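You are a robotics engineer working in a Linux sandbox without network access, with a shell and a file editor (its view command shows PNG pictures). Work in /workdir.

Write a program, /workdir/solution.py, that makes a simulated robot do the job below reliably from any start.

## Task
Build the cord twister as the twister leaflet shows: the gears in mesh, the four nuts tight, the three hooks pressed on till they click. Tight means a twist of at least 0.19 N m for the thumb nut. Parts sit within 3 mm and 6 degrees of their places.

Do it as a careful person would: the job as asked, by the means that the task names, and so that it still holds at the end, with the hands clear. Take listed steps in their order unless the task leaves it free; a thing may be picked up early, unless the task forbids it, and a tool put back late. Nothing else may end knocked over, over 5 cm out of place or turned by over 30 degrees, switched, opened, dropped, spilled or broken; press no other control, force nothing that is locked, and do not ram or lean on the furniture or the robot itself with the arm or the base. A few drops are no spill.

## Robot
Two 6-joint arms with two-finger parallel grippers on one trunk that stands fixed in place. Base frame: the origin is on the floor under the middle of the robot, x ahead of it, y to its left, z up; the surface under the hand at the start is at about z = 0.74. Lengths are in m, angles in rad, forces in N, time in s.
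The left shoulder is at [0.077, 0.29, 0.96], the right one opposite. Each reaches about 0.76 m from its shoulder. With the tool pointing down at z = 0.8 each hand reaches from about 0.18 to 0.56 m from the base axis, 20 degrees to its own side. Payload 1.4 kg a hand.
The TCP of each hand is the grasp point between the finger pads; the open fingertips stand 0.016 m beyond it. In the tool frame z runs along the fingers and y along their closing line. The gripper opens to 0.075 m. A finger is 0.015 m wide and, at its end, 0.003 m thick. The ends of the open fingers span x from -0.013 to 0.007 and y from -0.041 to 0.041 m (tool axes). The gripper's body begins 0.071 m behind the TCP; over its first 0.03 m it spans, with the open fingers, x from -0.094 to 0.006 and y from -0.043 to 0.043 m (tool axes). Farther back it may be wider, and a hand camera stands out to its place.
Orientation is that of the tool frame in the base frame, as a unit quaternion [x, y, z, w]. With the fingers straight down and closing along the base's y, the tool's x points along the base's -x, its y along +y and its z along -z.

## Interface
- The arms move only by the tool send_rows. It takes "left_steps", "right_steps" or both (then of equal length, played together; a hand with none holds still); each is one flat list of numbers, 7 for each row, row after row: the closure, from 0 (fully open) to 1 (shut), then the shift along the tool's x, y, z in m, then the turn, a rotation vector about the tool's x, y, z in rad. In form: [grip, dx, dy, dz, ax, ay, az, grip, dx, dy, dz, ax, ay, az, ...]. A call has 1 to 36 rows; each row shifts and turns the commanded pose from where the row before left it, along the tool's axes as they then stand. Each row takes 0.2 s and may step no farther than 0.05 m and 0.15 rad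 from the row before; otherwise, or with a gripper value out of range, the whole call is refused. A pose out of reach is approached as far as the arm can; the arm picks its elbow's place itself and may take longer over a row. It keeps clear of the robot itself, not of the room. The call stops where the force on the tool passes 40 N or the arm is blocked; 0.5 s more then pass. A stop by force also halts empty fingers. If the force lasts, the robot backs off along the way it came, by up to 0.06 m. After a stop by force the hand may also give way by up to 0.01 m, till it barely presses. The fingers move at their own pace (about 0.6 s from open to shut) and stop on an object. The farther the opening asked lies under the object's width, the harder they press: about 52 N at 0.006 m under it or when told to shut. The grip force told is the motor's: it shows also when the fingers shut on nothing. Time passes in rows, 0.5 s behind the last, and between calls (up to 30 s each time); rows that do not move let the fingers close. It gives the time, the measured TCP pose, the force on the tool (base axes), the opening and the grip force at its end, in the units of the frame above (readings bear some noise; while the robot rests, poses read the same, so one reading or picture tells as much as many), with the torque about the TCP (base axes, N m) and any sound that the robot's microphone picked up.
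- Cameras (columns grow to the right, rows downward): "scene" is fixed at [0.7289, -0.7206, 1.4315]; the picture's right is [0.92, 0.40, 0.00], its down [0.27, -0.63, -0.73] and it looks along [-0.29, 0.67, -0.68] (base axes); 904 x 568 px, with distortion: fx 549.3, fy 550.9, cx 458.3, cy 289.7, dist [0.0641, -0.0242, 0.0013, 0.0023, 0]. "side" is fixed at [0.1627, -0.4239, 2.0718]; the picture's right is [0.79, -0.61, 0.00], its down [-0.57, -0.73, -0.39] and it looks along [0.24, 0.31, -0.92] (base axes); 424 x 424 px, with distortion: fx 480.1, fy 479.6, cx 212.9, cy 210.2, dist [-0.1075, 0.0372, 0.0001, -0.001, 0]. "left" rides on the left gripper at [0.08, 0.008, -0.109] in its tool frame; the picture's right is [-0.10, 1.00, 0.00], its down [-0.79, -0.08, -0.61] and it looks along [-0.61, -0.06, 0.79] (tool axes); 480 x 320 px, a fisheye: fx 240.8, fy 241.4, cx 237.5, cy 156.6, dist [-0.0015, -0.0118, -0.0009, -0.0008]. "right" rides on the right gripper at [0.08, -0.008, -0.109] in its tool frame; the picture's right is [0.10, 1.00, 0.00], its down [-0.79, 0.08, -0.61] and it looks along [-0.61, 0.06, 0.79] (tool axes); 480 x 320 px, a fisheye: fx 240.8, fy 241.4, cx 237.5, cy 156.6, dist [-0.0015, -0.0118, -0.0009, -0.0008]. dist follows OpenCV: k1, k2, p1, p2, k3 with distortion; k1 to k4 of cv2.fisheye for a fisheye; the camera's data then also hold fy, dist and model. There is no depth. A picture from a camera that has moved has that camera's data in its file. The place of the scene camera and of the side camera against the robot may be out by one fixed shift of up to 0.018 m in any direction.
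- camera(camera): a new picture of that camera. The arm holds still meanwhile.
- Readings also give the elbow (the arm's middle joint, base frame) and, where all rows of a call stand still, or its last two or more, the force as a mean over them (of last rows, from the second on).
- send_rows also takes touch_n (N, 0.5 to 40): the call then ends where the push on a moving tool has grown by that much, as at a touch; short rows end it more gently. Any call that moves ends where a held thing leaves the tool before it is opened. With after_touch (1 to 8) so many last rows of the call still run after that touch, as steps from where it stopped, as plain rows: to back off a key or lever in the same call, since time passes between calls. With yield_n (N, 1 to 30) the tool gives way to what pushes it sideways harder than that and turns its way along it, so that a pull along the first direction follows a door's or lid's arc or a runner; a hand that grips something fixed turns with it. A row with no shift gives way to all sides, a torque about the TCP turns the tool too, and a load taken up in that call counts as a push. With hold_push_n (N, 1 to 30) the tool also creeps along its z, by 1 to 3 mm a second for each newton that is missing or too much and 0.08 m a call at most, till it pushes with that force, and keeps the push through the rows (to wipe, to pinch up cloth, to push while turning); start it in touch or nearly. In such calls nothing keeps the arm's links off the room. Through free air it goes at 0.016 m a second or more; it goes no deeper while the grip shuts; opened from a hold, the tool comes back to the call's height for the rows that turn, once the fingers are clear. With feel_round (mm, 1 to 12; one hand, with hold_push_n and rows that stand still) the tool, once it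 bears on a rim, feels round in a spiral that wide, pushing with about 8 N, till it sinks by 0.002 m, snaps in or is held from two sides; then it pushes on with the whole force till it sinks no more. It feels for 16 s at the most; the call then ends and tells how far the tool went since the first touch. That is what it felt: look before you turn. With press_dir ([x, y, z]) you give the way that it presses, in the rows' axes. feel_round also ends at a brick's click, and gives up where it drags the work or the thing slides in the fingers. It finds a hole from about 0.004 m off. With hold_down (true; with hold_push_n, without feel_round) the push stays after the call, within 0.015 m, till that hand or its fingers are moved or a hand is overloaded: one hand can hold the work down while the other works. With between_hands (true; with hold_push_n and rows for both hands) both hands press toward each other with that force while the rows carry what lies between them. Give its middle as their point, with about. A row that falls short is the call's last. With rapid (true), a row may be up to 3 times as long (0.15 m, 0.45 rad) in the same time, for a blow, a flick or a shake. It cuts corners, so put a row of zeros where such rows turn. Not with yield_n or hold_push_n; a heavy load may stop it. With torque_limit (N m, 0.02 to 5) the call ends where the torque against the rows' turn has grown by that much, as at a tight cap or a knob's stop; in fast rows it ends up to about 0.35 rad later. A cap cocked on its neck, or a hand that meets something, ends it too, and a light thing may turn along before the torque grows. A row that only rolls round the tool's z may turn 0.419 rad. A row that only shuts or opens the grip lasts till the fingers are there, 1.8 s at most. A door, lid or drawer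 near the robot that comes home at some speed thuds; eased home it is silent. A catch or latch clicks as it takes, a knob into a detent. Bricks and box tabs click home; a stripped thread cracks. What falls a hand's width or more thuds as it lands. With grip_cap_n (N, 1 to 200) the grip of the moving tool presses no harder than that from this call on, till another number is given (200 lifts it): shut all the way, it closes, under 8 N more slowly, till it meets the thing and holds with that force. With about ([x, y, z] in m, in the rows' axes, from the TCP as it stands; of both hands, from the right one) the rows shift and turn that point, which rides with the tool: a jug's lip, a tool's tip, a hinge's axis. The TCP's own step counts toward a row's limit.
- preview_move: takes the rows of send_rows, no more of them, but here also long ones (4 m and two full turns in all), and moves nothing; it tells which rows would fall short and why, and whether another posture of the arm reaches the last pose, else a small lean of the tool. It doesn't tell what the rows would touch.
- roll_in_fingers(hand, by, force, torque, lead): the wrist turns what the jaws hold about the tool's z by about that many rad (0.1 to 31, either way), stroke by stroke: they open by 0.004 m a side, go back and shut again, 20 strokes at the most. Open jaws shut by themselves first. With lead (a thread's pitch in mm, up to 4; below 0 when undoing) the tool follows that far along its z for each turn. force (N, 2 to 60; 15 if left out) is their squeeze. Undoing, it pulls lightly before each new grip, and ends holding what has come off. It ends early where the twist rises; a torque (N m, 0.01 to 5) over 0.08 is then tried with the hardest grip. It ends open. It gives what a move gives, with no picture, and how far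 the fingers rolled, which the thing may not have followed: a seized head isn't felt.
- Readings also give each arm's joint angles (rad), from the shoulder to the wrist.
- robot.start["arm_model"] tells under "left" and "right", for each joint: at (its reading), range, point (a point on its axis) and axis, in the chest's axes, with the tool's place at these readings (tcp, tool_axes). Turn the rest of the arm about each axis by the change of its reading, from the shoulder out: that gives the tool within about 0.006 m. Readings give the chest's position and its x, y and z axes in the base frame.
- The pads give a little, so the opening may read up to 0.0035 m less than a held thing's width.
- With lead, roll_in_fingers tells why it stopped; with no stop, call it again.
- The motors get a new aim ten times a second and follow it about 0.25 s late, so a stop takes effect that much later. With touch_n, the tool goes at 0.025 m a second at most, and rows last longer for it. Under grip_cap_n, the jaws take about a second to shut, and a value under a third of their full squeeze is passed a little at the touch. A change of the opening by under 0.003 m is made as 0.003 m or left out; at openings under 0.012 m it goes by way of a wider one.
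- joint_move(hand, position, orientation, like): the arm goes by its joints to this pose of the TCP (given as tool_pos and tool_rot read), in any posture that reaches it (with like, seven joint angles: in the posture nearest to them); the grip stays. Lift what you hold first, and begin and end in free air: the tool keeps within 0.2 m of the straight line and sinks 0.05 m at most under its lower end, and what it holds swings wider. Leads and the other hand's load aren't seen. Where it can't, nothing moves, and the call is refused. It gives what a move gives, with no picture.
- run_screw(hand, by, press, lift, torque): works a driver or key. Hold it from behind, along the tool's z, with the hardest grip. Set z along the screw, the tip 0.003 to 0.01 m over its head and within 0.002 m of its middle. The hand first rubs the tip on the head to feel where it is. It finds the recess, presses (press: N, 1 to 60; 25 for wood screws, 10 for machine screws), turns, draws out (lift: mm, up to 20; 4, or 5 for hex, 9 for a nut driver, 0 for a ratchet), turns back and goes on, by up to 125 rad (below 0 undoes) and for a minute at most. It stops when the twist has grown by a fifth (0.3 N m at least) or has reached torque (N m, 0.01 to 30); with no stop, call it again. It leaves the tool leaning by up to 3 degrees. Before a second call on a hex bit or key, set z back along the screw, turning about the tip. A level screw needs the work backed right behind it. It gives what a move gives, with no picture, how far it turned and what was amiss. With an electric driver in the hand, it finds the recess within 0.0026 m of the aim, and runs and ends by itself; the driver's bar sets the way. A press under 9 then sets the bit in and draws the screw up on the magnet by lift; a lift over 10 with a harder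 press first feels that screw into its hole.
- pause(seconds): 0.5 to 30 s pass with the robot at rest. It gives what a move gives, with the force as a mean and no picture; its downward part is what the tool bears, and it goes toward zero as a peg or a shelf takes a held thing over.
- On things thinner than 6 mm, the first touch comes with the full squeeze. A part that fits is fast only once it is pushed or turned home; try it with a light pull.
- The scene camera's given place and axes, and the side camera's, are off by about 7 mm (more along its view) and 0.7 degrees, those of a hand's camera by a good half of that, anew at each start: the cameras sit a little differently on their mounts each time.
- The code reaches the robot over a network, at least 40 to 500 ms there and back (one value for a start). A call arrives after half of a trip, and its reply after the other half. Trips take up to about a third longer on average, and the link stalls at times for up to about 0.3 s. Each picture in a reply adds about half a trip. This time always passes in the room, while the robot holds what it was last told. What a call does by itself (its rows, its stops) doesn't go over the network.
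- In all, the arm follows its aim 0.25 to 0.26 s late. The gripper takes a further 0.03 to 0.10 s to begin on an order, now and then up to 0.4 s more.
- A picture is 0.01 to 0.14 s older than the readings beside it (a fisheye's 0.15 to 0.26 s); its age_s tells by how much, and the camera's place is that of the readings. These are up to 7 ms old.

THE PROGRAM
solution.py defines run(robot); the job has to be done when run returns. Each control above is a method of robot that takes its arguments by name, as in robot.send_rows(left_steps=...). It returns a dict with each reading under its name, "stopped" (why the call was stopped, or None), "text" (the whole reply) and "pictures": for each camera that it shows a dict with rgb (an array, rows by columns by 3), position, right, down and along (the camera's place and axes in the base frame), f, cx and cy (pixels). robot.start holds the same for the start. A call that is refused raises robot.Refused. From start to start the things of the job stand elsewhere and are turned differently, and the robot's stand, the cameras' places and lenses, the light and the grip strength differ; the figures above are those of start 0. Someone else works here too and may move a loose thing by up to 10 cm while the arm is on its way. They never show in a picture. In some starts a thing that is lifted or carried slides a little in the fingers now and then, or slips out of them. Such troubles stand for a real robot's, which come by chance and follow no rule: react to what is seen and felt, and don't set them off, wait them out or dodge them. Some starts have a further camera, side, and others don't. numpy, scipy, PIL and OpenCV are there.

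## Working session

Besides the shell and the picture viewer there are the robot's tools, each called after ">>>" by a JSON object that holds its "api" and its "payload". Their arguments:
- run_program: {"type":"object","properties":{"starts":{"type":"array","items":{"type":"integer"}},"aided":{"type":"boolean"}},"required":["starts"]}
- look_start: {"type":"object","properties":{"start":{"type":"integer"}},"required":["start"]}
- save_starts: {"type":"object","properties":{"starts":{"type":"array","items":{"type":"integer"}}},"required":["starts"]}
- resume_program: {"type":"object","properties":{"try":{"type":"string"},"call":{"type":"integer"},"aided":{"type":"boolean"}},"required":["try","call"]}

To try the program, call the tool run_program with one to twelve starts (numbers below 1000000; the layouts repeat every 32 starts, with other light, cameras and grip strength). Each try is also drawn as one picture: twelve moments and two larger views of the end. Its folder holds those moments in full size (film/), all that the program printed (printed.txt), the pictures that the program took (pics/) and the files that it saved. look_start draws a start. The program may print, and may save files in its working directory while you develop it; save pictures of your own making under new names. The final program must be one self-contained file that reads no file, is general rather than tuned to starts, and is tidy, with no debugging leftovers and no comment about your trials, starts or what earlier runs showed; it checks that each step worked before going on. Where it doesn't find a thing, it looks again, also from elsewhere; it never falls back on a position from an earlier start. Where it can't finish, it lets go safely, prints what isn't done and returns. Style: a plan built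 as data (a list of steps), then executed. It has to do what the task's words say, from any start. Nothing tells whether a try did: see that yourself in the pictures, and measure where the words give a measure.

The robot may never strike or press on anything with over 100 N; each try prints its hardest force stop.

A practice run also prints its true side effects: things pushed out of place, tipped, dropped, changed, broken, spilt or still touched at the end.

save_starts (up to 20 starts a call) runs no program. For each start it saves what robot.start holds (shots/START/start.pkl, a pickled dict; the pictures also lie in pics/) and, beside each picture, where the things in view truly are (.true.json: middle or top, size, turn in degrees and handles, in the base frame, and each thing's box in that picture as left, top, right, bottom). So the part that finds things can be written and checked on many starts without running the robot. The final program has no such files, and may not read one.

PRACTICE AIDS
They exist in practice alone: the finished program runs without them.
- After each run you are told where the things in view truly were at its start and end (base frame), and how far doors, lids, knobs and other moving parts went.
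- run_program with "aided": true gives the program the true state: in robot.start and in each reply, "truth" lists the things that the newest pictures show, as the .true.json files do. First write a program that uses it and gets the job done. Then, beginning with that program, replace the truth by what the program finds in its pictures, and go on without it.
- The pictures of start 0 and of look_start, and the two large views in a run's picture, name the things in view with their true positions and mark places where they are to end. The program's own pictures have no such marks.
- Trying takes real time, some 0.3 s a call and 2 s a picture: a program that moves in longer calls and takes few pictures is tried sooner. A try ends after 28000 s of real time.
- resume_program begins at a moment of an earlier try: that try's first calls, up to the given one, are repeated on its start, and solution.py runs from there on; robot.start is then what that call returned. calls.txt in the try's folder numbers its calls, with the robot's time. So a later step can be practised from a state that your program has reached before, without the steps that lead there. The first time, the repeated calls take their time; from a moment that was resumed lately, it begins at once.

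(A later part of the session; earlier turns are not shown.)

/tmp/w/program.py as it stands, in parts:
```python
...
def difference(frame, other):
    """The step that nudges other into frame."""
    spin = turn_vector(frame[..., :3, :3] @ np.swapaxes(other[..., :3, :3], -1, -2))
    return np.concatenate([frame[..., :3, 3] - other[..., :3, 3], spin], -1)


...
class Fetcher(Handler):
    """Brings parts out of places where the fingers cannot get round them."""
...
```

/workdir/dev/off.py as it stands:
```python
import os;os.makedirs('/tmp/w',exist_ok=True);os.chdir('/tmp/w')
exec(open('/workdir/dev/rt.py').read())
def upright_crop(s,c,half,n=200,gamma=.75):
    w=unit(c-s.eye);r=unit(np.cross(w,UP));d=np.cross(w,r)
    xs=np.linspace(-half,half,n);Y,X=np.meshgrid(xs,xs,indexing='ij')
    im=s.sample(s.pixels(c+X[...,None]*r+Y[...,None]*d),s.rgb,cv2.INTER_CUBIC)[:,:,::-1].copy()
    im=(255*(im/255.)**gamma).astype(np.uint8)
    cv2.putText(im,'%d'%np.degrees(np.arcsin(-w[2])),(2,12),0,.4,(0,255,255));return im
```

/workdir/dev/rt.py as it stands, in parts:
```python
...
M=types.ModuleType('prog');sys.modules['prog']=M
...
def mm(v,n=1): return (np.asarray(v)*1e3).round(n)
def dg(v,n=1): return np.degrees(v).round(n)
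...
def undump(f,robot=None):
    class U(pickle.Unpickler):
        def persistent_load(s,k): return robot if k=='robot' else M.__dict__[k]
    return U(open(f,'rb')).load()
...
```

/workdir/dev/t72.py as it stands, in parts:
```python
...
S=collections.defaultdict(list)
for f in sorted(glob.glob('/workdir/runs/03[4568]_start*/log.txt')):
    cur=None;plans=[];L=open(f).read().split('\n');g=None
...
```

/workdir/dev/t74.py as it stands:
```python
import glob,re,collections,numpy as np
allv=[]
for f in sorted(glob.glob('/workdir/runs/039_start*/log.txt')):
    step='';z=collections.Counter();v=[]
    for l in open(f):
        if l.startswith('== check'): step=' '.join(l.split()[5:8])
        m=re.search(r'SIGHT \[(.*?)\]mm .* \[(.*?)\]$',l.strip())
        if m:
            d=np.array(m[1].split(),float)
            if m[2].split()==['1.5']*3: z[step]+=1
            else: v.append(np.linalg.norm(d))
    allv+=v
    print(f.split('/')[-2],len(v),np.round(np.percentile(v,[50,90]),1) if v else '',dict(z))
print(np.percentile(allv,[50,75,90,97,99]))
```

```bash
cd /workdir && cat > dev/t75.py <<'EOF'
exec(open('/workdir/dev/off.py').read())
M.Fetcher.gather=None
for s in sys.argv[1:]:
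    c=undump(f'/workdir/runs/039_start{s}/cp_2.pkl')
    print(s,*[f'{dg(h.offsets)} {mm(h.stand)} {mm(difference(h.mount,h.told_mount)[:3])}' for h in c.hands])
EOF
python dev/t75.py 41 59 38 56 62 33 60 37 50 54 55; sed -i 's/03\[4568\]/039/' dev/t74.py; sed -i 's/    if z: print/    print/' dev/t74.py; python dev/t74.py
```

```text
41 [ 0.1  0.6 -1.5 -3.6 -1.9 -0.4] [-13.1   1.8  -0.2] [-0.4 -3.4 -0.6] [-0.8  0.   0.5  1.9  0.8  2.6] [13.1 -1.8  0.7] [1.6 3.6 1.7]
59 [ 0.1  0.7 -0.6  3.3  1.9 -0.7] [10.7 -0.9 -0.1] [-9.2  1.8  9.8] [ 0.5  0.1 -0.6 -3.6 -0.5 -3. ] [-10.7   0.9  -0.1] [-4. -0. -2.]
38 [-0.3 -0.1  0.4  0.2  2.2 -1.2] [-3.3 -0.3  0.9] [ 1.7 -4.5  5.7] [ 0.1  0.4  0.3  1.5 -1.5  3.2] [3.3 0.3 0.4] [ 1.1 -1.1  0.4]
56 [ 0.3  0.3 -0.1 -0.2 -1.7  0.8] [1.1 0.5 0.6] [ 4.6  3.9 -2.5] [-0.2  0.1  0.2  0.3 -1.8  2.4] [-1.  -0.5  0.5] [-1.6  2.2  4.5]
62 [ 0.4  0.3  0.1  1.4  0.6 -2.3] [-1.1 -0.2  0.1] [ 1.  -4.4 -2.1] [-0.5  0.2  0.2  1.4  1.5 -1.4] [1.2 0.2 0.2] [ 1.3  2.4 -5.7]
33 [ 0.2  0.2 -0.5 -2.8  0.3 -0.2] [-7.   0.8  0.3] [-0.2 -2.7  1.3] [-0.6  0.3  0.1  0.6  1.1  3.3] [ 6.9 -0.8  0.7] [ 2.6  0.2 -3.4]
60 [ 0.   0.1  0.1  1.7  0.7 -3.9] [1.1 0.3 0.3] [ 0.6 -1.   0.2] [ 0.   0.2  0.1  0.6 -0.3  0.4] [-1.  -0.3  0.3] [-3.5  1.7  2.6]
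37 [-0.1 -0.4  0.4 -2.5 -0.   1. ] [-6.5 -1.3  0.9] [ 0.9  3.7 -3.1] [-0.2  0.4  0.2  1.9 -2.  -1.2] [6.5 1.3 0.2] [0.9 0.9 8.7]
50 [ 0.5 -0.2  0.6 -1.2 -1.4 -1.8] [-3.9  1.4  0.5] [-1.4 -0.6  5.8] [-0.6  0.1  0.7  1.7  0.3 -1.6] [ 3.9 -1.4  0.7] [-0.  -5.2  9.9]
54 [-0.6 -0.  -0.  -2.5  2.2 -2.6] [-8.1  0.6  0.6] [3.9 6.4 0.1] [ 0.2 -0.2  0.9  0.4 -1.3  0.3] [ 8.1 -0.6  0.8] [-6.1  2.5  5.1]
55 [-0.1 -0.2  0.4  1.5  0.9  0.4] [-0.7 -1.   0.3] [ 3.2 -1.5  1.8] [ 0.   0.3  0.4  1.7 -0.2 -2.7] [0.8 1.  0.3] [-0.7  0.6 -1.2]
039_start33 59 [1.8 2.7] {}
039_start37 44 [1.6 2.2] {}
039_start38 119 [1.9 4.2] {}
039_start41 67 [2.5 4.8] {'mesh small gear': 2, 'put the cover': 1}
039_start50 50 [1.8 2.8] {}
039_start54 45 [1.4 2.5] {}
039_start55 50 [1.8 2.9] {}
039_start56 57 [1.9 2.9] {}
039_start59 190 [2.1 3.7] {'slide spacer 2': 6, 'put the cover': 1, 'set nut 2': 2}
039_start60 59 [1.5 2.7] {'press hook 3': 1}
039_start62 23 [1.4 2. ] {}
[1.81934054 2.57195523 3.50485336 4.32722775 5.09177986]
```

```bash
cd /workdir && ls && wc -l src/*.py && ls runs | tail -15
```

```text
__pycache__
bak
build.py
dev
kin0.py
mont.py
pics
runs
shots
solution.py
src
start0
truthlib.py
v
   120 src/a_head.py
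    61 src/b_arm.py
   122 src/c_shape.py
    64 src/d_parts.py
   197 src/e_vision.py
   288 src/f_hand.py
    80 src/g_space.py
    76 src/h_calibrate.py
   223 src/i_grasp.py
   220 src/j_find.py
   171 src/k_cell.py
   115 src/l_finder.py
   171 src/m_handle.py
   184 src/n_push.py
   364 src/o_build.py
    43 src/z_plan.py
  2499 total
038_start59
038_start60
038_start61
038_start62
039_start33
039_start37
039_start38
039_start41
039_start50
039_start54
039_start55
039_start56
039_start59
039_start60
039_start62
```

```bash
cd /workdir && cat src/a_head.py src/b_arm.py src/f_hand.py src/h_calibrate.py
```

```text
"""Builds the cord twister with two arms, guided by the hand cameras."""
import copy
import functools
import itertools

import cv2
import numpy as np
from scipy.linalg import block_diag
from scipy.ndimage import map_coordinates
from scipy.spatial import ConvexHull
from scipy.spatial.transform import Rotation

MM = 0.001
DEG = np.pi / 180
UP = np.array([0.0, 0.0, 1.0])


class Trouble(Exception):
    """A step did not work out; the message says what was seen or felt."""


# ---------------------------------------------------------------- poses

def unit(v):
    v = np.asarray(v, float)
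    return v / (np.linalg.norm(v, axis=-1, keepdims=True) + 1e-12)


def wrap(angle, period=2 * np.pi):
    return (angle + period / 2) % period - period / 2


def turn(vector):
    """Rotation matrices of rotation vectors."""
    vector = np.array(vector, float)
    if vector.ndim == 1:
        return cv2.Rodrigues(vector)[0]
    return Rotation.from_rotvec(vector.reshape(-1, 3)).as_matrix().reshape(vector.shape + (3,))


def turn_vector(matrix):
    return Rotation.from_matrix(matrix[..., :3, :3]).as_rotvec()


def about(axis, angle):
    return turn(np.multiply.outer(angle, np.eye(3)["xyz".index(axis)]))


def pose(rotation=np.eye(3), place=(0, 0, 0)):
    rotation, place = np.asarray(rotation, float), np.asarray(place, float)
    result = np.zeros(np.broadcast_shapes(rotation.shape[:-2], place.shape[:-1]) + (4, 4))
    result[..., :3, :3], result[..., :3, 3], result[..., 3, 3] = rotation, place, 1
    return result


def inverse(frame):
    back = np.swapaxes(frame[..., :3, :3], -1, -2)
    return pose(back, -(back @ frame[..., :3, 3:])[..., 0])


def apply(frame, points):
    moved = np.asarray(points, float) @ np.swapaxes(frame[..., :3, :3], -1, -2)
    return moved + (frame[..., None, :3, 3] if frame.ndim > 2 and np.ndim(points) > 1 else frame[..., :3, 3])


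def shifted(frame, shift):
    return pose(frame[..., :3, :3], frame[..., :3, 3] + shift)


def nudged(frame, step):
    """The frame shifted by step[:3] and turned about its origin by step[3:], in its parent's axes."""
    step = np.asarray(step, float)
    return pose(turn(step[..., 3:]) @ frame[..., :3, :3], frame[..., :3, 3] + step[..., :3])


def difference(frame, other):
    """The step that nudges other into frame."""
    spin = turn_vector(frame[..., :3, :3] @ np.swapaxes(other[..., :3, :3], -1, -2))
    return np.concatenate([frame[..., :3, 3] - other[..., :3, 3], spin], -1)


def swung(frame, centre, vector):
    """The frame turned about the point centre."""
    rotation = turn(vector)
    return pose(rotation, centre - rotation @ centre) @ frame


def heading(vector):
    return np.arctan2(vector[..., 1], vector[..., 0])


def tool_axes(yaw, tilt):
    """Fingers down, then tipped by tilt toward the heading yaw; the closing line stays level."""
    return about("z", yaw) @ about("y", np.pi - np.asarray(tilt))


def align(source, target):
    """The least rotation vector that takes the direction source to target."""
    axis = np.cross(unit(source), unit(target))
    return unit(axis) * np.arctan2(np.linalg.norm(axis), unit(source) @ unit(target))


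def spread(place, spin):
    """Covariance of a pose from its standard deviations."""
    return np.diag(np.r_[np.broadcast_to(place, 3), np.broadcast_to(spin, 3)] ** 2.0)


def spin_doubt(frame, angle):
    """Covariance of a pose that may be turned about its own z."""
    return block_diag(np.zeros((3, 3)), np.outer(frame[:3, 2], frame[:3, 2]) * angle ** 2)


def jacobian(function, x, h=1e-6):
    value = function(x)
    return value, np.stack([(function(x + h * e) - value) / h for e in np.eye(len(x))], -1)


def grid(*axes):
    return [a.ravel() for a in np.meshgrid(*axes, indexing="ij")]


# ---------------------------------------------------------------- arm

class Arm:
    """Closed-form kinematics. Joints: heading, shoulder, elbow, wrist pitch, wrist sway, roll."""

    def __init__(self, model, chest):
        used = [0, 1, 3, 4, 5, 6]
        at, limits = np.array(model["at"])[used], np.array(model["range"])[used] + [0.05, -0.05]
        point = np.array(model["point"])[used] + chest
        axes = Rotation.from_matrix(np.array(model["tool_axes"]).T).as_matrix()
        self.start = pose(axes, np.array(model["tcp"]) + chest)
        self.root = np.r_[point[0, :2], point[1, 2]]
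        self.stand_off = np.linalg.norm(point[1] - self.root)
        self.upper, self.fore = np.linalg.norm(point[2:4] - point[1:3], axis=1)
        self.crook = at[2] - np.linalg.norm(align(point[2] - point[1], point[3] - point[2]))
        sway_axis = unit(np.array(model["axis"])[used][4])
        wrist = point[4] + sway_axis * ((point[3] - point[4]) @ sway_axis)
        self.neck = np.linalg.norm(wrist - point[3])
        self.reach = axes.T @ (self.start[:3, 3] - wrist) * [1, 0, 1]
        self.low = np.r_[-2.0, limits[1, 0], self.crook + 0.31, limits[3, 0], limits[4, 0] - np.pi / 2, limits[5, 0]]
        self.high = np.r_[2.0, limits[1:4, 1], limits[4, 1] - np.pi / 2, limits[5, 1]]

    @staticmethod
    def _plane(angle):
        out = np.stack([np.cos(angle), np.sin(angle), 0 * angle], -1)
        return out, np.cross(UP, out), lambda a: np.sin(a)[..., None] * out + np.cos(a)[..., None] * UP

    def forward(self, joints):
        head, shoulder, elbow, pitch, sway, roll = np.moveaxis(np.asarray(joints, float), -1, 0)
        out, side, lean = self._plane(head)
        total = shoulder + elbow + pitch
        wrist = (self.root + self.stand_off * out + self.upper * lean(shoulder)
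                 + self.fore * lean(shoulder + elbow - self.crook) + self.neck * lean(total))
        z = np.cos(sway)[..., None] * lean(total) + np.sin(sway)[..., None] * side
        level = lean(total + np.pi / 2)
        x = np.cos(roll)[..., None] * level + np.sin(roll)[..., None] * np.cross(z, level)
        axes = np.stack([x, np.cross(z, x), z], -1)
        return pose(axes, wrist + axes @ self.reach)

    def joints(self, frame):
        x, z = frame[..., :3, 0], frame[..., :3, 2]
        wrist = frame[..., :3, 3] - frame[..., :3, :3] @ self.reach - self.root
        head = heading(wrist)
        out, side, lean = self._plane(head)
        total = np.arctan2((z * out).sum(-1), z[..., 2]) % (2 * np.pi)
        sway = np.arcsin(np.clip((z * side).sum(-1), -1, 1))
        level = lean(total + np.pi / 2)
        roll = np.arctan2((x * np.cross(z, level)).sum(-1), (x * level).sum(-1))
        link = wrist - self.stand_off * out - self.neck * lean(total)
        cosine = ((link ** 2).sum(-1) - self.upper ** 2 - self.fore ** 2) / (2 * self.upper * self.fore)
        bend = np.arccos(np.clip(cosine, -1, 1))
        shoulder = (np.arctan2((link * out).sum(-1), link[..., 2])
                    - np.arctan2(self.fore * np.sin(bend), self.upper + self.fore * np.cos(bend)))
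        elbow = bend + self.crook
        return np.stack([head, shoulder, elbow, total - shoulder - elbow, sway, roll], -1)

    def margin(self, joints):
        """How far the nearest joint is from its end; below zero out of reach."""
        return np.minimum(joints - self.low, self.high - joints).min(-1)


# ---------------------------------------------------------------- hand

FINGER_BACK = np.array([(-7.2, 0, 16), (-17.7, 0, 5), (-27.2, 0, -10), (-36.6, 0, -25), (-46.9, 0, -40)])
FINGER_OUTSIDE = np.array([(6.3, 2.3, 16), (6.8, 4.2, 3), (6.7, 6.6, -10), (8.4, 9.4, -22), (8.6, 14.7, -35),
                           (9.0, 20.3, -50)])
# Cross sections of a finger: z, then from and to in x, then its thickness.
FINGER_CUTS = np.array([(16, -7, 6.5, 3), (3, -17, 7, 4.8), (-10, -27, 7, 7.2), (-22, -35, 8, 10), (-40, -49, 9, 18),
                        (-55, -72, 9, 25), (-71, -94, 9, 27)])
OPENING = 75 * MM
# Under load the links bend on by this share of what the joints give, which the readings do not show.
FLEX = 0.1
# The springs of the joints, in N m per rad.
SPRINGS = np.array([200, 550, 200, 12, 12, 12.0])
IDLE_HAND = Shape(hulls=[box((-110, -50, -290), (20, 50, 16)), box((0, -25, -130), (100, 25, -90))])


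def hand_shape(width):
    """Fingers and palm, as they block the hand camera's view."""
    hulls = [box((-94, -46, -105), (9, 46, -66))]
    for side, (a, b) in itertools.product((1, -1), ((0, 2), (2, 3), (3, 6))):
        hulls.append([(x, side * (width / MM / 2 + y), z) for z, back, front, thick in FINGER_CUTS[[a, b]]
                      for x in (back, front) for y in (0.6, thick)])
    return Shape(hulls=hulls)


@functools.lru_cache(maxsize=64)
def hand_balls(width):
    """Balls (x, y, z, radius) that fill the fingers, the palm and the wrist."""
    balls = []
    for z in (14.5, 11, 7, 3, -2, -7, -13, -20, -28, -38, -49, -61):
        back, front, thick = (np.interp(-z, -FINGER_CUTS[:, 0], FINGER_CUTS[:, k]) for k in (1, 2, 3))
        radius = thick / 2
        count = int(np.ceil((front - back - thick) / max(3.5, 1.3 * radius))) + 1
        balls += [(x, side * (width / MM / 2 + radius), z, radius)
                  for x in np.linspace(back + radius, front - radius, count) for side in (1, -1)]
    balls += [(x, y, -78, 17) for x in np.linspace(-80, -16, 4) for y in np.linspace(-34, 34, 5)]
    balls += [(-4, y, z, 10) for y in np.linspace(-36, 36, 9) for z in (-69, -86)]
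    balls += [(-44, 0, z, 36) for z in (-120, -150, -180)] + [(-44, 0, -225, 48), (-95, 0, -168, 40)]
    return np.array(balls) * MM


def camera_balls(camera):
    """Balls that fill the hand camera and its rod."""
    lens = camera[:3, 3] / MM
    housing = lens - 4 * camera[:3, 2]
    balls = [(*(housing + camera[:3, :3] @ corner), 8) for corner in box((-6, -6, -6), (6, 6, 6))]
    balls += [(*(lens + share * (np.array([-44, 0, -112]) - lens)), 6) for share in np.linspace(0.12, 0.75, 9)]
    return np.array(balls) * MM


class Hand:
    """Moves one arm. Its public poses are true ones; the motors' readings differ by the joint offsets."""

    def __init__(self, robot, side):
        start = robot.start
        self.robot, self.side = robot, side
        self.arm = Arm(start["arm_model"][side], np.array(start["chest position"]))
        self.told_mount = inverse(self.arm.start) @ Shot(start["pictures"][side]).told
        self.mount, self.offsets, self.stand = self.told_mount, np.zeros(6), np.zeros(3)
        self.command = self.arm.start
        self.gap, self.load, self.part, self.exit = OPENING, None, None, None
        self.tried, self.clicked, self.raking = [], False, False
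        self.note(start)

    def note(self, reply):
        self.reply = reply
        self.reading = pose(Rotation.from_quat(reply[self.side + "_tool_rot"]).as_matrix(),
                            reply[self.side + "_tool_pos"])
        self.width = reply[self.side + "_grip_width"]
        self.clicked |= "snap" in reply["text"]
        self.force, self.torque = (np.array(reply[self.side + name]) for name in ("_contact_force", "_ft_torque"))

    def true(self, reading):
        return self.frame_at(self.arm.joints(reading))

    def joints(self, frame):
        return self.arm.joints(shifted(frame, -self.stand)) - self.offsets

    def frame_at(self, joints):
        return shifted(self.arm.forward(joints + self.offsets), self.stand)

    def margin(self, frame):
        return self.arm.margin(self.joints(frame))

    def balls(self, width, load=None):
        """Balls that fill the hand and the load, a body in the tool's axes."""
        balls = np.vstack([hand_balls(width), camera_balls(self.mount)])
        if load is None:
            return balls
        skin = apply(load.frame, np.vstack([load.shape.bulk.skin, load.shape.marks[::8, :3]]))
        return np.vstack([balls, np.c_[skin, np.zeros(len(skin))]])

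    def staleness(self, frames):
        """A cost for poses like those at which something has gone wrong before."""
        cost = np.zeros(len(frames))
        for old in self.tried:
            apart = np.linalg.norm(frames[:, :3, 3] - old[:3, 3], axis=1) / (30 * MM)
            askew = np.linalg.norm(frames[:, :3, :3] - old[:3, :3], axis=(1, 2)) / 0.7
            cost += 3 * np.clip(1 - np.maximum(apart, askew) ** 2, 0, 1)
        return cost

    def bodies(self):
        """Bodies around the hand and its forearm as they stand."""
        wrist, elbow = apply(self.aim, -self.arm.reach), np.array(self.reply[self.side + "_elbow"])
        limb = Shape(hulls=[np.vstack([box(end / MM - 50, end / MM + 50) for end in (wrist, elbow)])])
        return [Body(IDLE_HAND, self.aim), Body(limb, pose())]

    def held(self, frame=None):
        """The load as a body in the room, if there is one, with the hand where it is or at the frame."""
        return [Body(self.load.shape, (self.frame if frame is None else frame) @ self.load.frame)] if self.load else []

    def within_reach(self, frame):
        return self.frame_at(np.clip(self.joints(frame), self.arm.low, self.arm.high))

    @property
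    def frame(self):
        joints = self.arm.joints(self.reading)
        return self.frame_at(joints + FLEX * (joints - self.arm.joints(self.command)))

    @property
    def aim(self):
        return self.true(self.command)

    @property
    def busy(self):
        """Whether the hand is bringing a part to its place, and so has the right of way."""
        return self.part is not None and not self.raking

    def rows(self, frames, gaps, stride, twist):
        """Rows that take the command through the frames, none longer than stride or twist. The robot reads 4 decimals."""
        rows, command = [], self.command
        joints = np.clip(self.joints(np.array(frames)), self.arm.low, self.arm.high)
        for target, gap in zip(self.arm.forward(joints), gaps):
            step = difference(target, command)
            count = int(np.ceil(max(np.linalg.norm(step[:3]) / stride, np.linalg.norm(step[3:]) / twist, 1e-9)))
            for left in range(count, 0, -1):
                shift, spin = np.round(difference(target, command).reshape(2, 3) @ command[:3, :3] / left, 4).tolist()
                command = command @ pose(turn(spin), shift)
                rows.append(([float(np.clip(1 - gap / OPENING, 0, 1)), *shift, *spin], command))
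        return rows

    def play(self, frames, gaps=None, rest=0, stride=0.045, twist=0.14, **options):
        """Commands the frames in turn and rests for some rows. Gives why it stopped early, if it did."""
        frames = list(frames) + [frames[-1]] * rest
        gaps = list(np.broadcast_to(self.gap if gaps is None else gaps, len(frames) - rest))
        rows = self.rows(frames, gaps + gaps[-1:] * rest, stride, twist)
        for first in range(0, len(rows), 36):
            chunk = rows[first:first + 36]
            reply = self.robot.send_rows(**{self.side + "_steps": [x for row, _ in chunk for x in row]}, **options)
            self.note(reply)
            self.command, self.gap = chunk[-1][1], (1 - chunk[-1][0][0]) * OPENING
            if reply["stopped"] or "out of reach" in reply["text"]:
                self.command = self.reading
                return reply["stopped"] or "out of reach"
        return None

    def go(self, frames, rest=0, **options):
        """Moves through free air."""
        stopped = self.play(frames, rest=rest, **options)
        if stopped:
            raise Trouble(f"the {self.side} hand was stopped: {stopped}")

    def settle(self, target, within=0.5 * MM, tries=4):
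        """Corrects for the joints' friction till the hand is at the target."""
        for _ in range(tries):
            miss = difference(target, self.frame)
            if np.linalg.norm(miss[:3]) < within and np.linalg.norm(miss[3:]) < 12 * within:
                break
            self.go([nudged(self.aim, 0.75 * miss)], rest=2)

    def anchor(self):
        """Makes the command known, by a move of the joints to the nearest pose with some reach to spare."""
        goal = self.arm.forward(np.clip(self.arm.joints(self.reading), self.arm.low + 0.05, self.arm.high - 0.05))
        like = np.maximum(self.reply[self.side + "_joint angles"], [-9, -9, -9, self.arm.low[2] + 0.1, -9, -9, -9])
        self.note(self.robot.joint_move(hand=self.side, position=goal[:3, 3].tolist(), like=like.tolist(),
                                        orientation=Rotation.from_matrix(goal[:3, :3]).as_quat().tolist()))
        self.command = goal

    def lower(self, bottom, step=2.5 * MM, line=None):
        """Lowers the hand down to the height bottom, and tells whether it was held up before.

        While the hand is above the pose line, its load is steered to pass where that pose has it.
        """
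        free = None
        while self.frame[2, 3] > bottom:
            before, aim = self.frame[2, 3], shifted(self.aim, -step * UP)
            if free is not None and line is not None and before > line[2, 3]:
                load = self.load.frame
                gains = [0.7, 0.7, 0, 0, 0, 0.6 * (self.load.shape.radius > 60 * MM)]
                aim = nudged(aim @ load, gains * difference(line @ load, self.frame @ load)) @ inverse(load)
            self.go([aim], rest=2, stride=5 * MM)
            state = np.array([self.frame[2, 3] - self.aim[2, 3], self.force[2]])
            free = state if free is None else free
            lag, push = state - free
            if lag > 5 * MM or push > 4 or (lag > 2 * MM and push > 1.5 and before - self.frame[2, 3] < 0.4 * step):
                return True
        return False

    def press(self, pushes, floor):
        """Presses the load down with these forces in turn, keeping it upright, till it clicks or gets to the floor."""
        start = self.frame
        origin = (start @ self.load.frame)[:3, 3]
        for push in pushes:
            mouth, joints = (self.frame @ self.load.frame)[:3, 3], self.joints(self.frame)
            if self.clicked or self.frame[2, 3] < floor or np.linalg.norm((mouth - origin)[:2]) > 6 * MM:
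                break
            _, slope = jacobian(lambda step: (self.frame_at(joints + step) @ self.load.frame)[:3, 3], np.zeros(6))
            give, aside = slope.T / SPRINGS[:, None], 0.6 * self.force * [1, 1, 0]
            aside = aside / max(1, np.linalg.norm(slope @ give @ aside) / (2 * MM))
            aim = self.frame_at(self.joints(self.aim) + give @ (aside - 0.8 * (push - self.force[2]) * UP))
            aim = shifted(aim, 0.4 * (origin - mouth) * [1, 1, 0])
            aim = swung(aim, mouth, 0.7 * difference(start, self.frame)[3:])
            if self.play([aim], rest=2, stride=0.01, twist=0.04):
                break
        self.ease()

    def ease(self):
        """Stops pressing."""
        self.go([self.frame], rest=2, stride=0.01, twist=0.04)

    def withdraw(self):
        """Goes straight back to where the hand last was in free air."""
        if self.exit is not None:
            self.go([self.exit], rest=3, stride=8 * MM, twist=0.05)
            self.exit = None

    def set_gap(self, gap, **options):
        self.go([self.aim], gaps=gap, **options)

    def look(self):
        shot = Shot(self.robot.camera(camera=self.side)["pictures"][self.side])
        shot.hand, shot.width, shot.reading = self, self.width, shot.told @ inverse(self.told_mount)
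        self.place_shot(shot)
        return shot

    def place_shot(self, shot):
        shot.tool = self.true(shot.reading)
        shot.frame = shot.tool @ self.mount
        shot.blockers = [Body(hand_shape(shot.width), shot.tool)]


def find_mount(hand, shots):
    """The camera's true place on the hand, and its doubt, from the outline of the dark fingers."""
    def outline(shot, mount):
        shot.frame = mount
        marks, inward = [], []
        for side in (1, -1):
            for line, way in ((FINGER_BACK, side), (FINGER_OUTSIDE, -side)):
                if line is FINGER_OUTSIDE or shot.width > 30 * MM:
                    marks.append(path_marks((line + (0, shot.width / MM / 2 + 0.6, 0)) * (1, side, 1), 2.5))
                    inward += [way] * len(marks[-1])
        points, directions = np.vstack(marks)[:, :3] * MM, np.vstack(marks)[:, 3:]
        pixels = shot.pixels(points)
        along = unit(shot.pixels(points + 1e-4 * directions) - pixels)
        normals = np.c_[-along[:, 1], along[:, 0]]
        return points, pixels, normals * (np.sign(normals[:, 0]) * inward)[:, None]

    def darkening(shot, pixels, normals, half):
        return (shot.sample(pixels - half * normals) - shot.sample(pixels + half * normals)).mean(-1)

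    shifts = np.stack(grid(np.arange(-24, 25.0), np.arange(-24, 25.0)), -1)
    score = 0
    for shot in shots:
        _, pixels, normals = outline(shot, hand.told_mount)
        score = score + darkening(shot, pixels + shifts[:, None], normals, 3).clip(-30, 30).mean(1)
    sideways = -shifts[score.argmax()] / shots[0].focal * np.linalg.norm(hand.told_mount[:3, 3])
    mount = shifted(hand.told_mount, hand.told_mount[:3, :2] @ sideways)
    known = np.linalg.inv(spread(4 * MM, 0.35 * DEG))
    for sigma in (5, 4, 3, 2, 1.5, 1, 1):
        normal, pull = known, known @ difference(mount, hand.told_mount)
        for shot in shots:
            points, pixels, normals = outline(shot, mount)
            steps = np.arange(-2 * sigma, 2 * sigma + 0.01, 0.1)
            contrast = darkening(shot, pixels + steps[:, None, None] * normals, normals, 0.8)
            best = (contrast * np.exp(-0.1 * (steps / sigma) ** 2)[:, None]).argmax(0)
            targets = pixels + steps[best, None] * normals

            def misses(step):
                shot.frame = nudged(mount, step)
                return ((shot.pixels(points) - targets) * normals).sum(1)

            miss, slope = jacobian(misses, np.zeros(6))
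            weights = np.clip(contrast.max(0) / 12 - 0.2, 0, 1) / (1 + (miss / (0.6 * sigma)) ** 2) / len(shots)
            normal, pull = normal + slope.T @ (weights[:, None] * slope), pull + slope.T @ (weights * miss)
        mount = nudged(mount, -np.linalg.solve(normal, pull))
    return mount, np.linalg.inv(normal)


# ---------------------------------------------------------------- calibration

def find_base(shot):
    """The base as this shot alone places it, found by its brown bushes on green; None if it is not seen."""
    red, green, blue = np.moveaxis(shot.image, -1, 0)
    brown = ((red - green) / (red + green + blue + 20) > 0.05) & (red > 1.3 * blue)
    plate = (green > 1.08 * red) & (green > 0.92 * blue)
    count, labels, stats, centres = cv2.connectedComponentsWithStats(brown.astype(np.uint8))
    spots = []
    for k in range(1, count):
        if 12 < stats[k, 4] < 1500:
            inner, outer = (cv2.dilate(np.uint8(labels == k), np.ones((n, n), np.uint8)) for n in (5, 9))
            if plate[outer > inner].mean() > 0.4:
                spots.append(centres[k])
    if len(spots) < 4:
        return None
    spots = shot.on_level(spots, PLATE_LEVEL + 8 * MM)
    found = []
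    for centre in spots:
        arms = spots[np.argsort(np.linalg.norm(spots - centre, axis=1))[1:4]] - centre
        star = np.mean(np.exp(3j * heading(arms)))
        if abs(star) > 0.8 and np.all(abs(np.linalg.norm(arms, axis=1) - SHAFT_CIRCLE * MM) < 10 * MM):
            for yaw in np.angle(star) / 3 + np.radians([0, 120, 240]):
                guess = pose(about("z", yaw), [*centre[:2], PLATE_LEVEL])
                rough = Body(BASE, guess, spread(10 * MM, 3 * DEG))
                body = fit(rough, [shot], sigmas=(5, 4, 3, 2, 1.5, 1, 1))
                found.append((shot.match(body)[0], body))
    score, body = max(found, key=lambda entry: entry[0], default=(0, None))
    return body if score > 0.3 else None


def calibrate(hands, views, base):
    """Finds the joint offsets, the camera mounts and the base's pose that agree with all views of the base.

    views holds, for each hand, pairs of a shot and the base's pose and doubt as that shot placed it.
    """
    mounts = [find_mount(hand, [shot for shot, _ in seen]) for hand, seen in zip(hands, views)]
    records = []
    for hand, seen in zip(hands, views):
        for shot, body in seen:
            hand.place_shot(shot)
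            doubt = body.doubt + spread(0.5 * MM, 0.12 * DEG)
            records.append((hand, hand.arm.joints(shot.reading), inverse(shot.frame) @ body.frame,
                            np.linalg.cholesky(np.linalg.inv(doubt)).T))

    def adopt(x):
        for hand, (mount, _), own in zip(hands, mounts, x[4:].reshape(2, 15)):
            hand.offsets, hand.stand, hand.mount = own[:6], own[6:9], nudged(mount, own[9:])
        return nudged(base.frame, [*x[:3], 0, 0, x[3]])

    def view_misses(x):
        frame = adopt(x)
        return np.array([weight @ difference(hand.frame_at(joints) @ hand.mount @ seen, frame)
                         for hand, joints, seen, weight in records])

    arm_doubt = np.diag(np.r_[np.radians([0.6, 0.8, 0.8, 2.5, 2.5, 2.5]), 8 * MM, 2 * MM, 1 * MM] ** 2)
    known = np.linalg.inv(block_diag(np.diag(np.r_[0.1, 0.1, 0.3 * MM, 1] ** 2),
                                     arm_doubt, mounts[0][1], arm_doubt, mounts[1][1]))
    x = np.zeros(len(known))
    for scale in (100, 30, 10, 5, 4, 4):
        misses, slopes = jacobian(view_misses, x)
        weights = 1 / (1 + (misses ** 2).sum(1) / scale ** 2)
        x = x - np.linalg.solve(known + np.einsum("v,vij,vik->jk", weights, slopes, slopes),
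                                known @ x + np.einsum("v,vij,vi->j", weights, slopes, misses))
    return Body(BASE, adopt(x), spread(0.7 * MM, 0.15 * DEG)), np.linalg.norm(view_misses(x), axis=1)


def consensus(bases):
    """The upright pose that most sightings of the base agree on."""
    frames = np.array([body.frame for body in bases])
    yaws = heading(frames[:, :3, 0])
    yaw = yaws[abs(wrap(yaws[:, None] - yaws)).sum(1).argmin()]
    alike = abs(wrap(yaws - yaw)) < 10 * DEG
    place = [*np.median(frames[alike, :2, 3], 0), PLATE_LEVEL]
    return Body(BASE, pose(about("z", yaw + np.median(wrap(yaws[alike] - yaw))), place))
```

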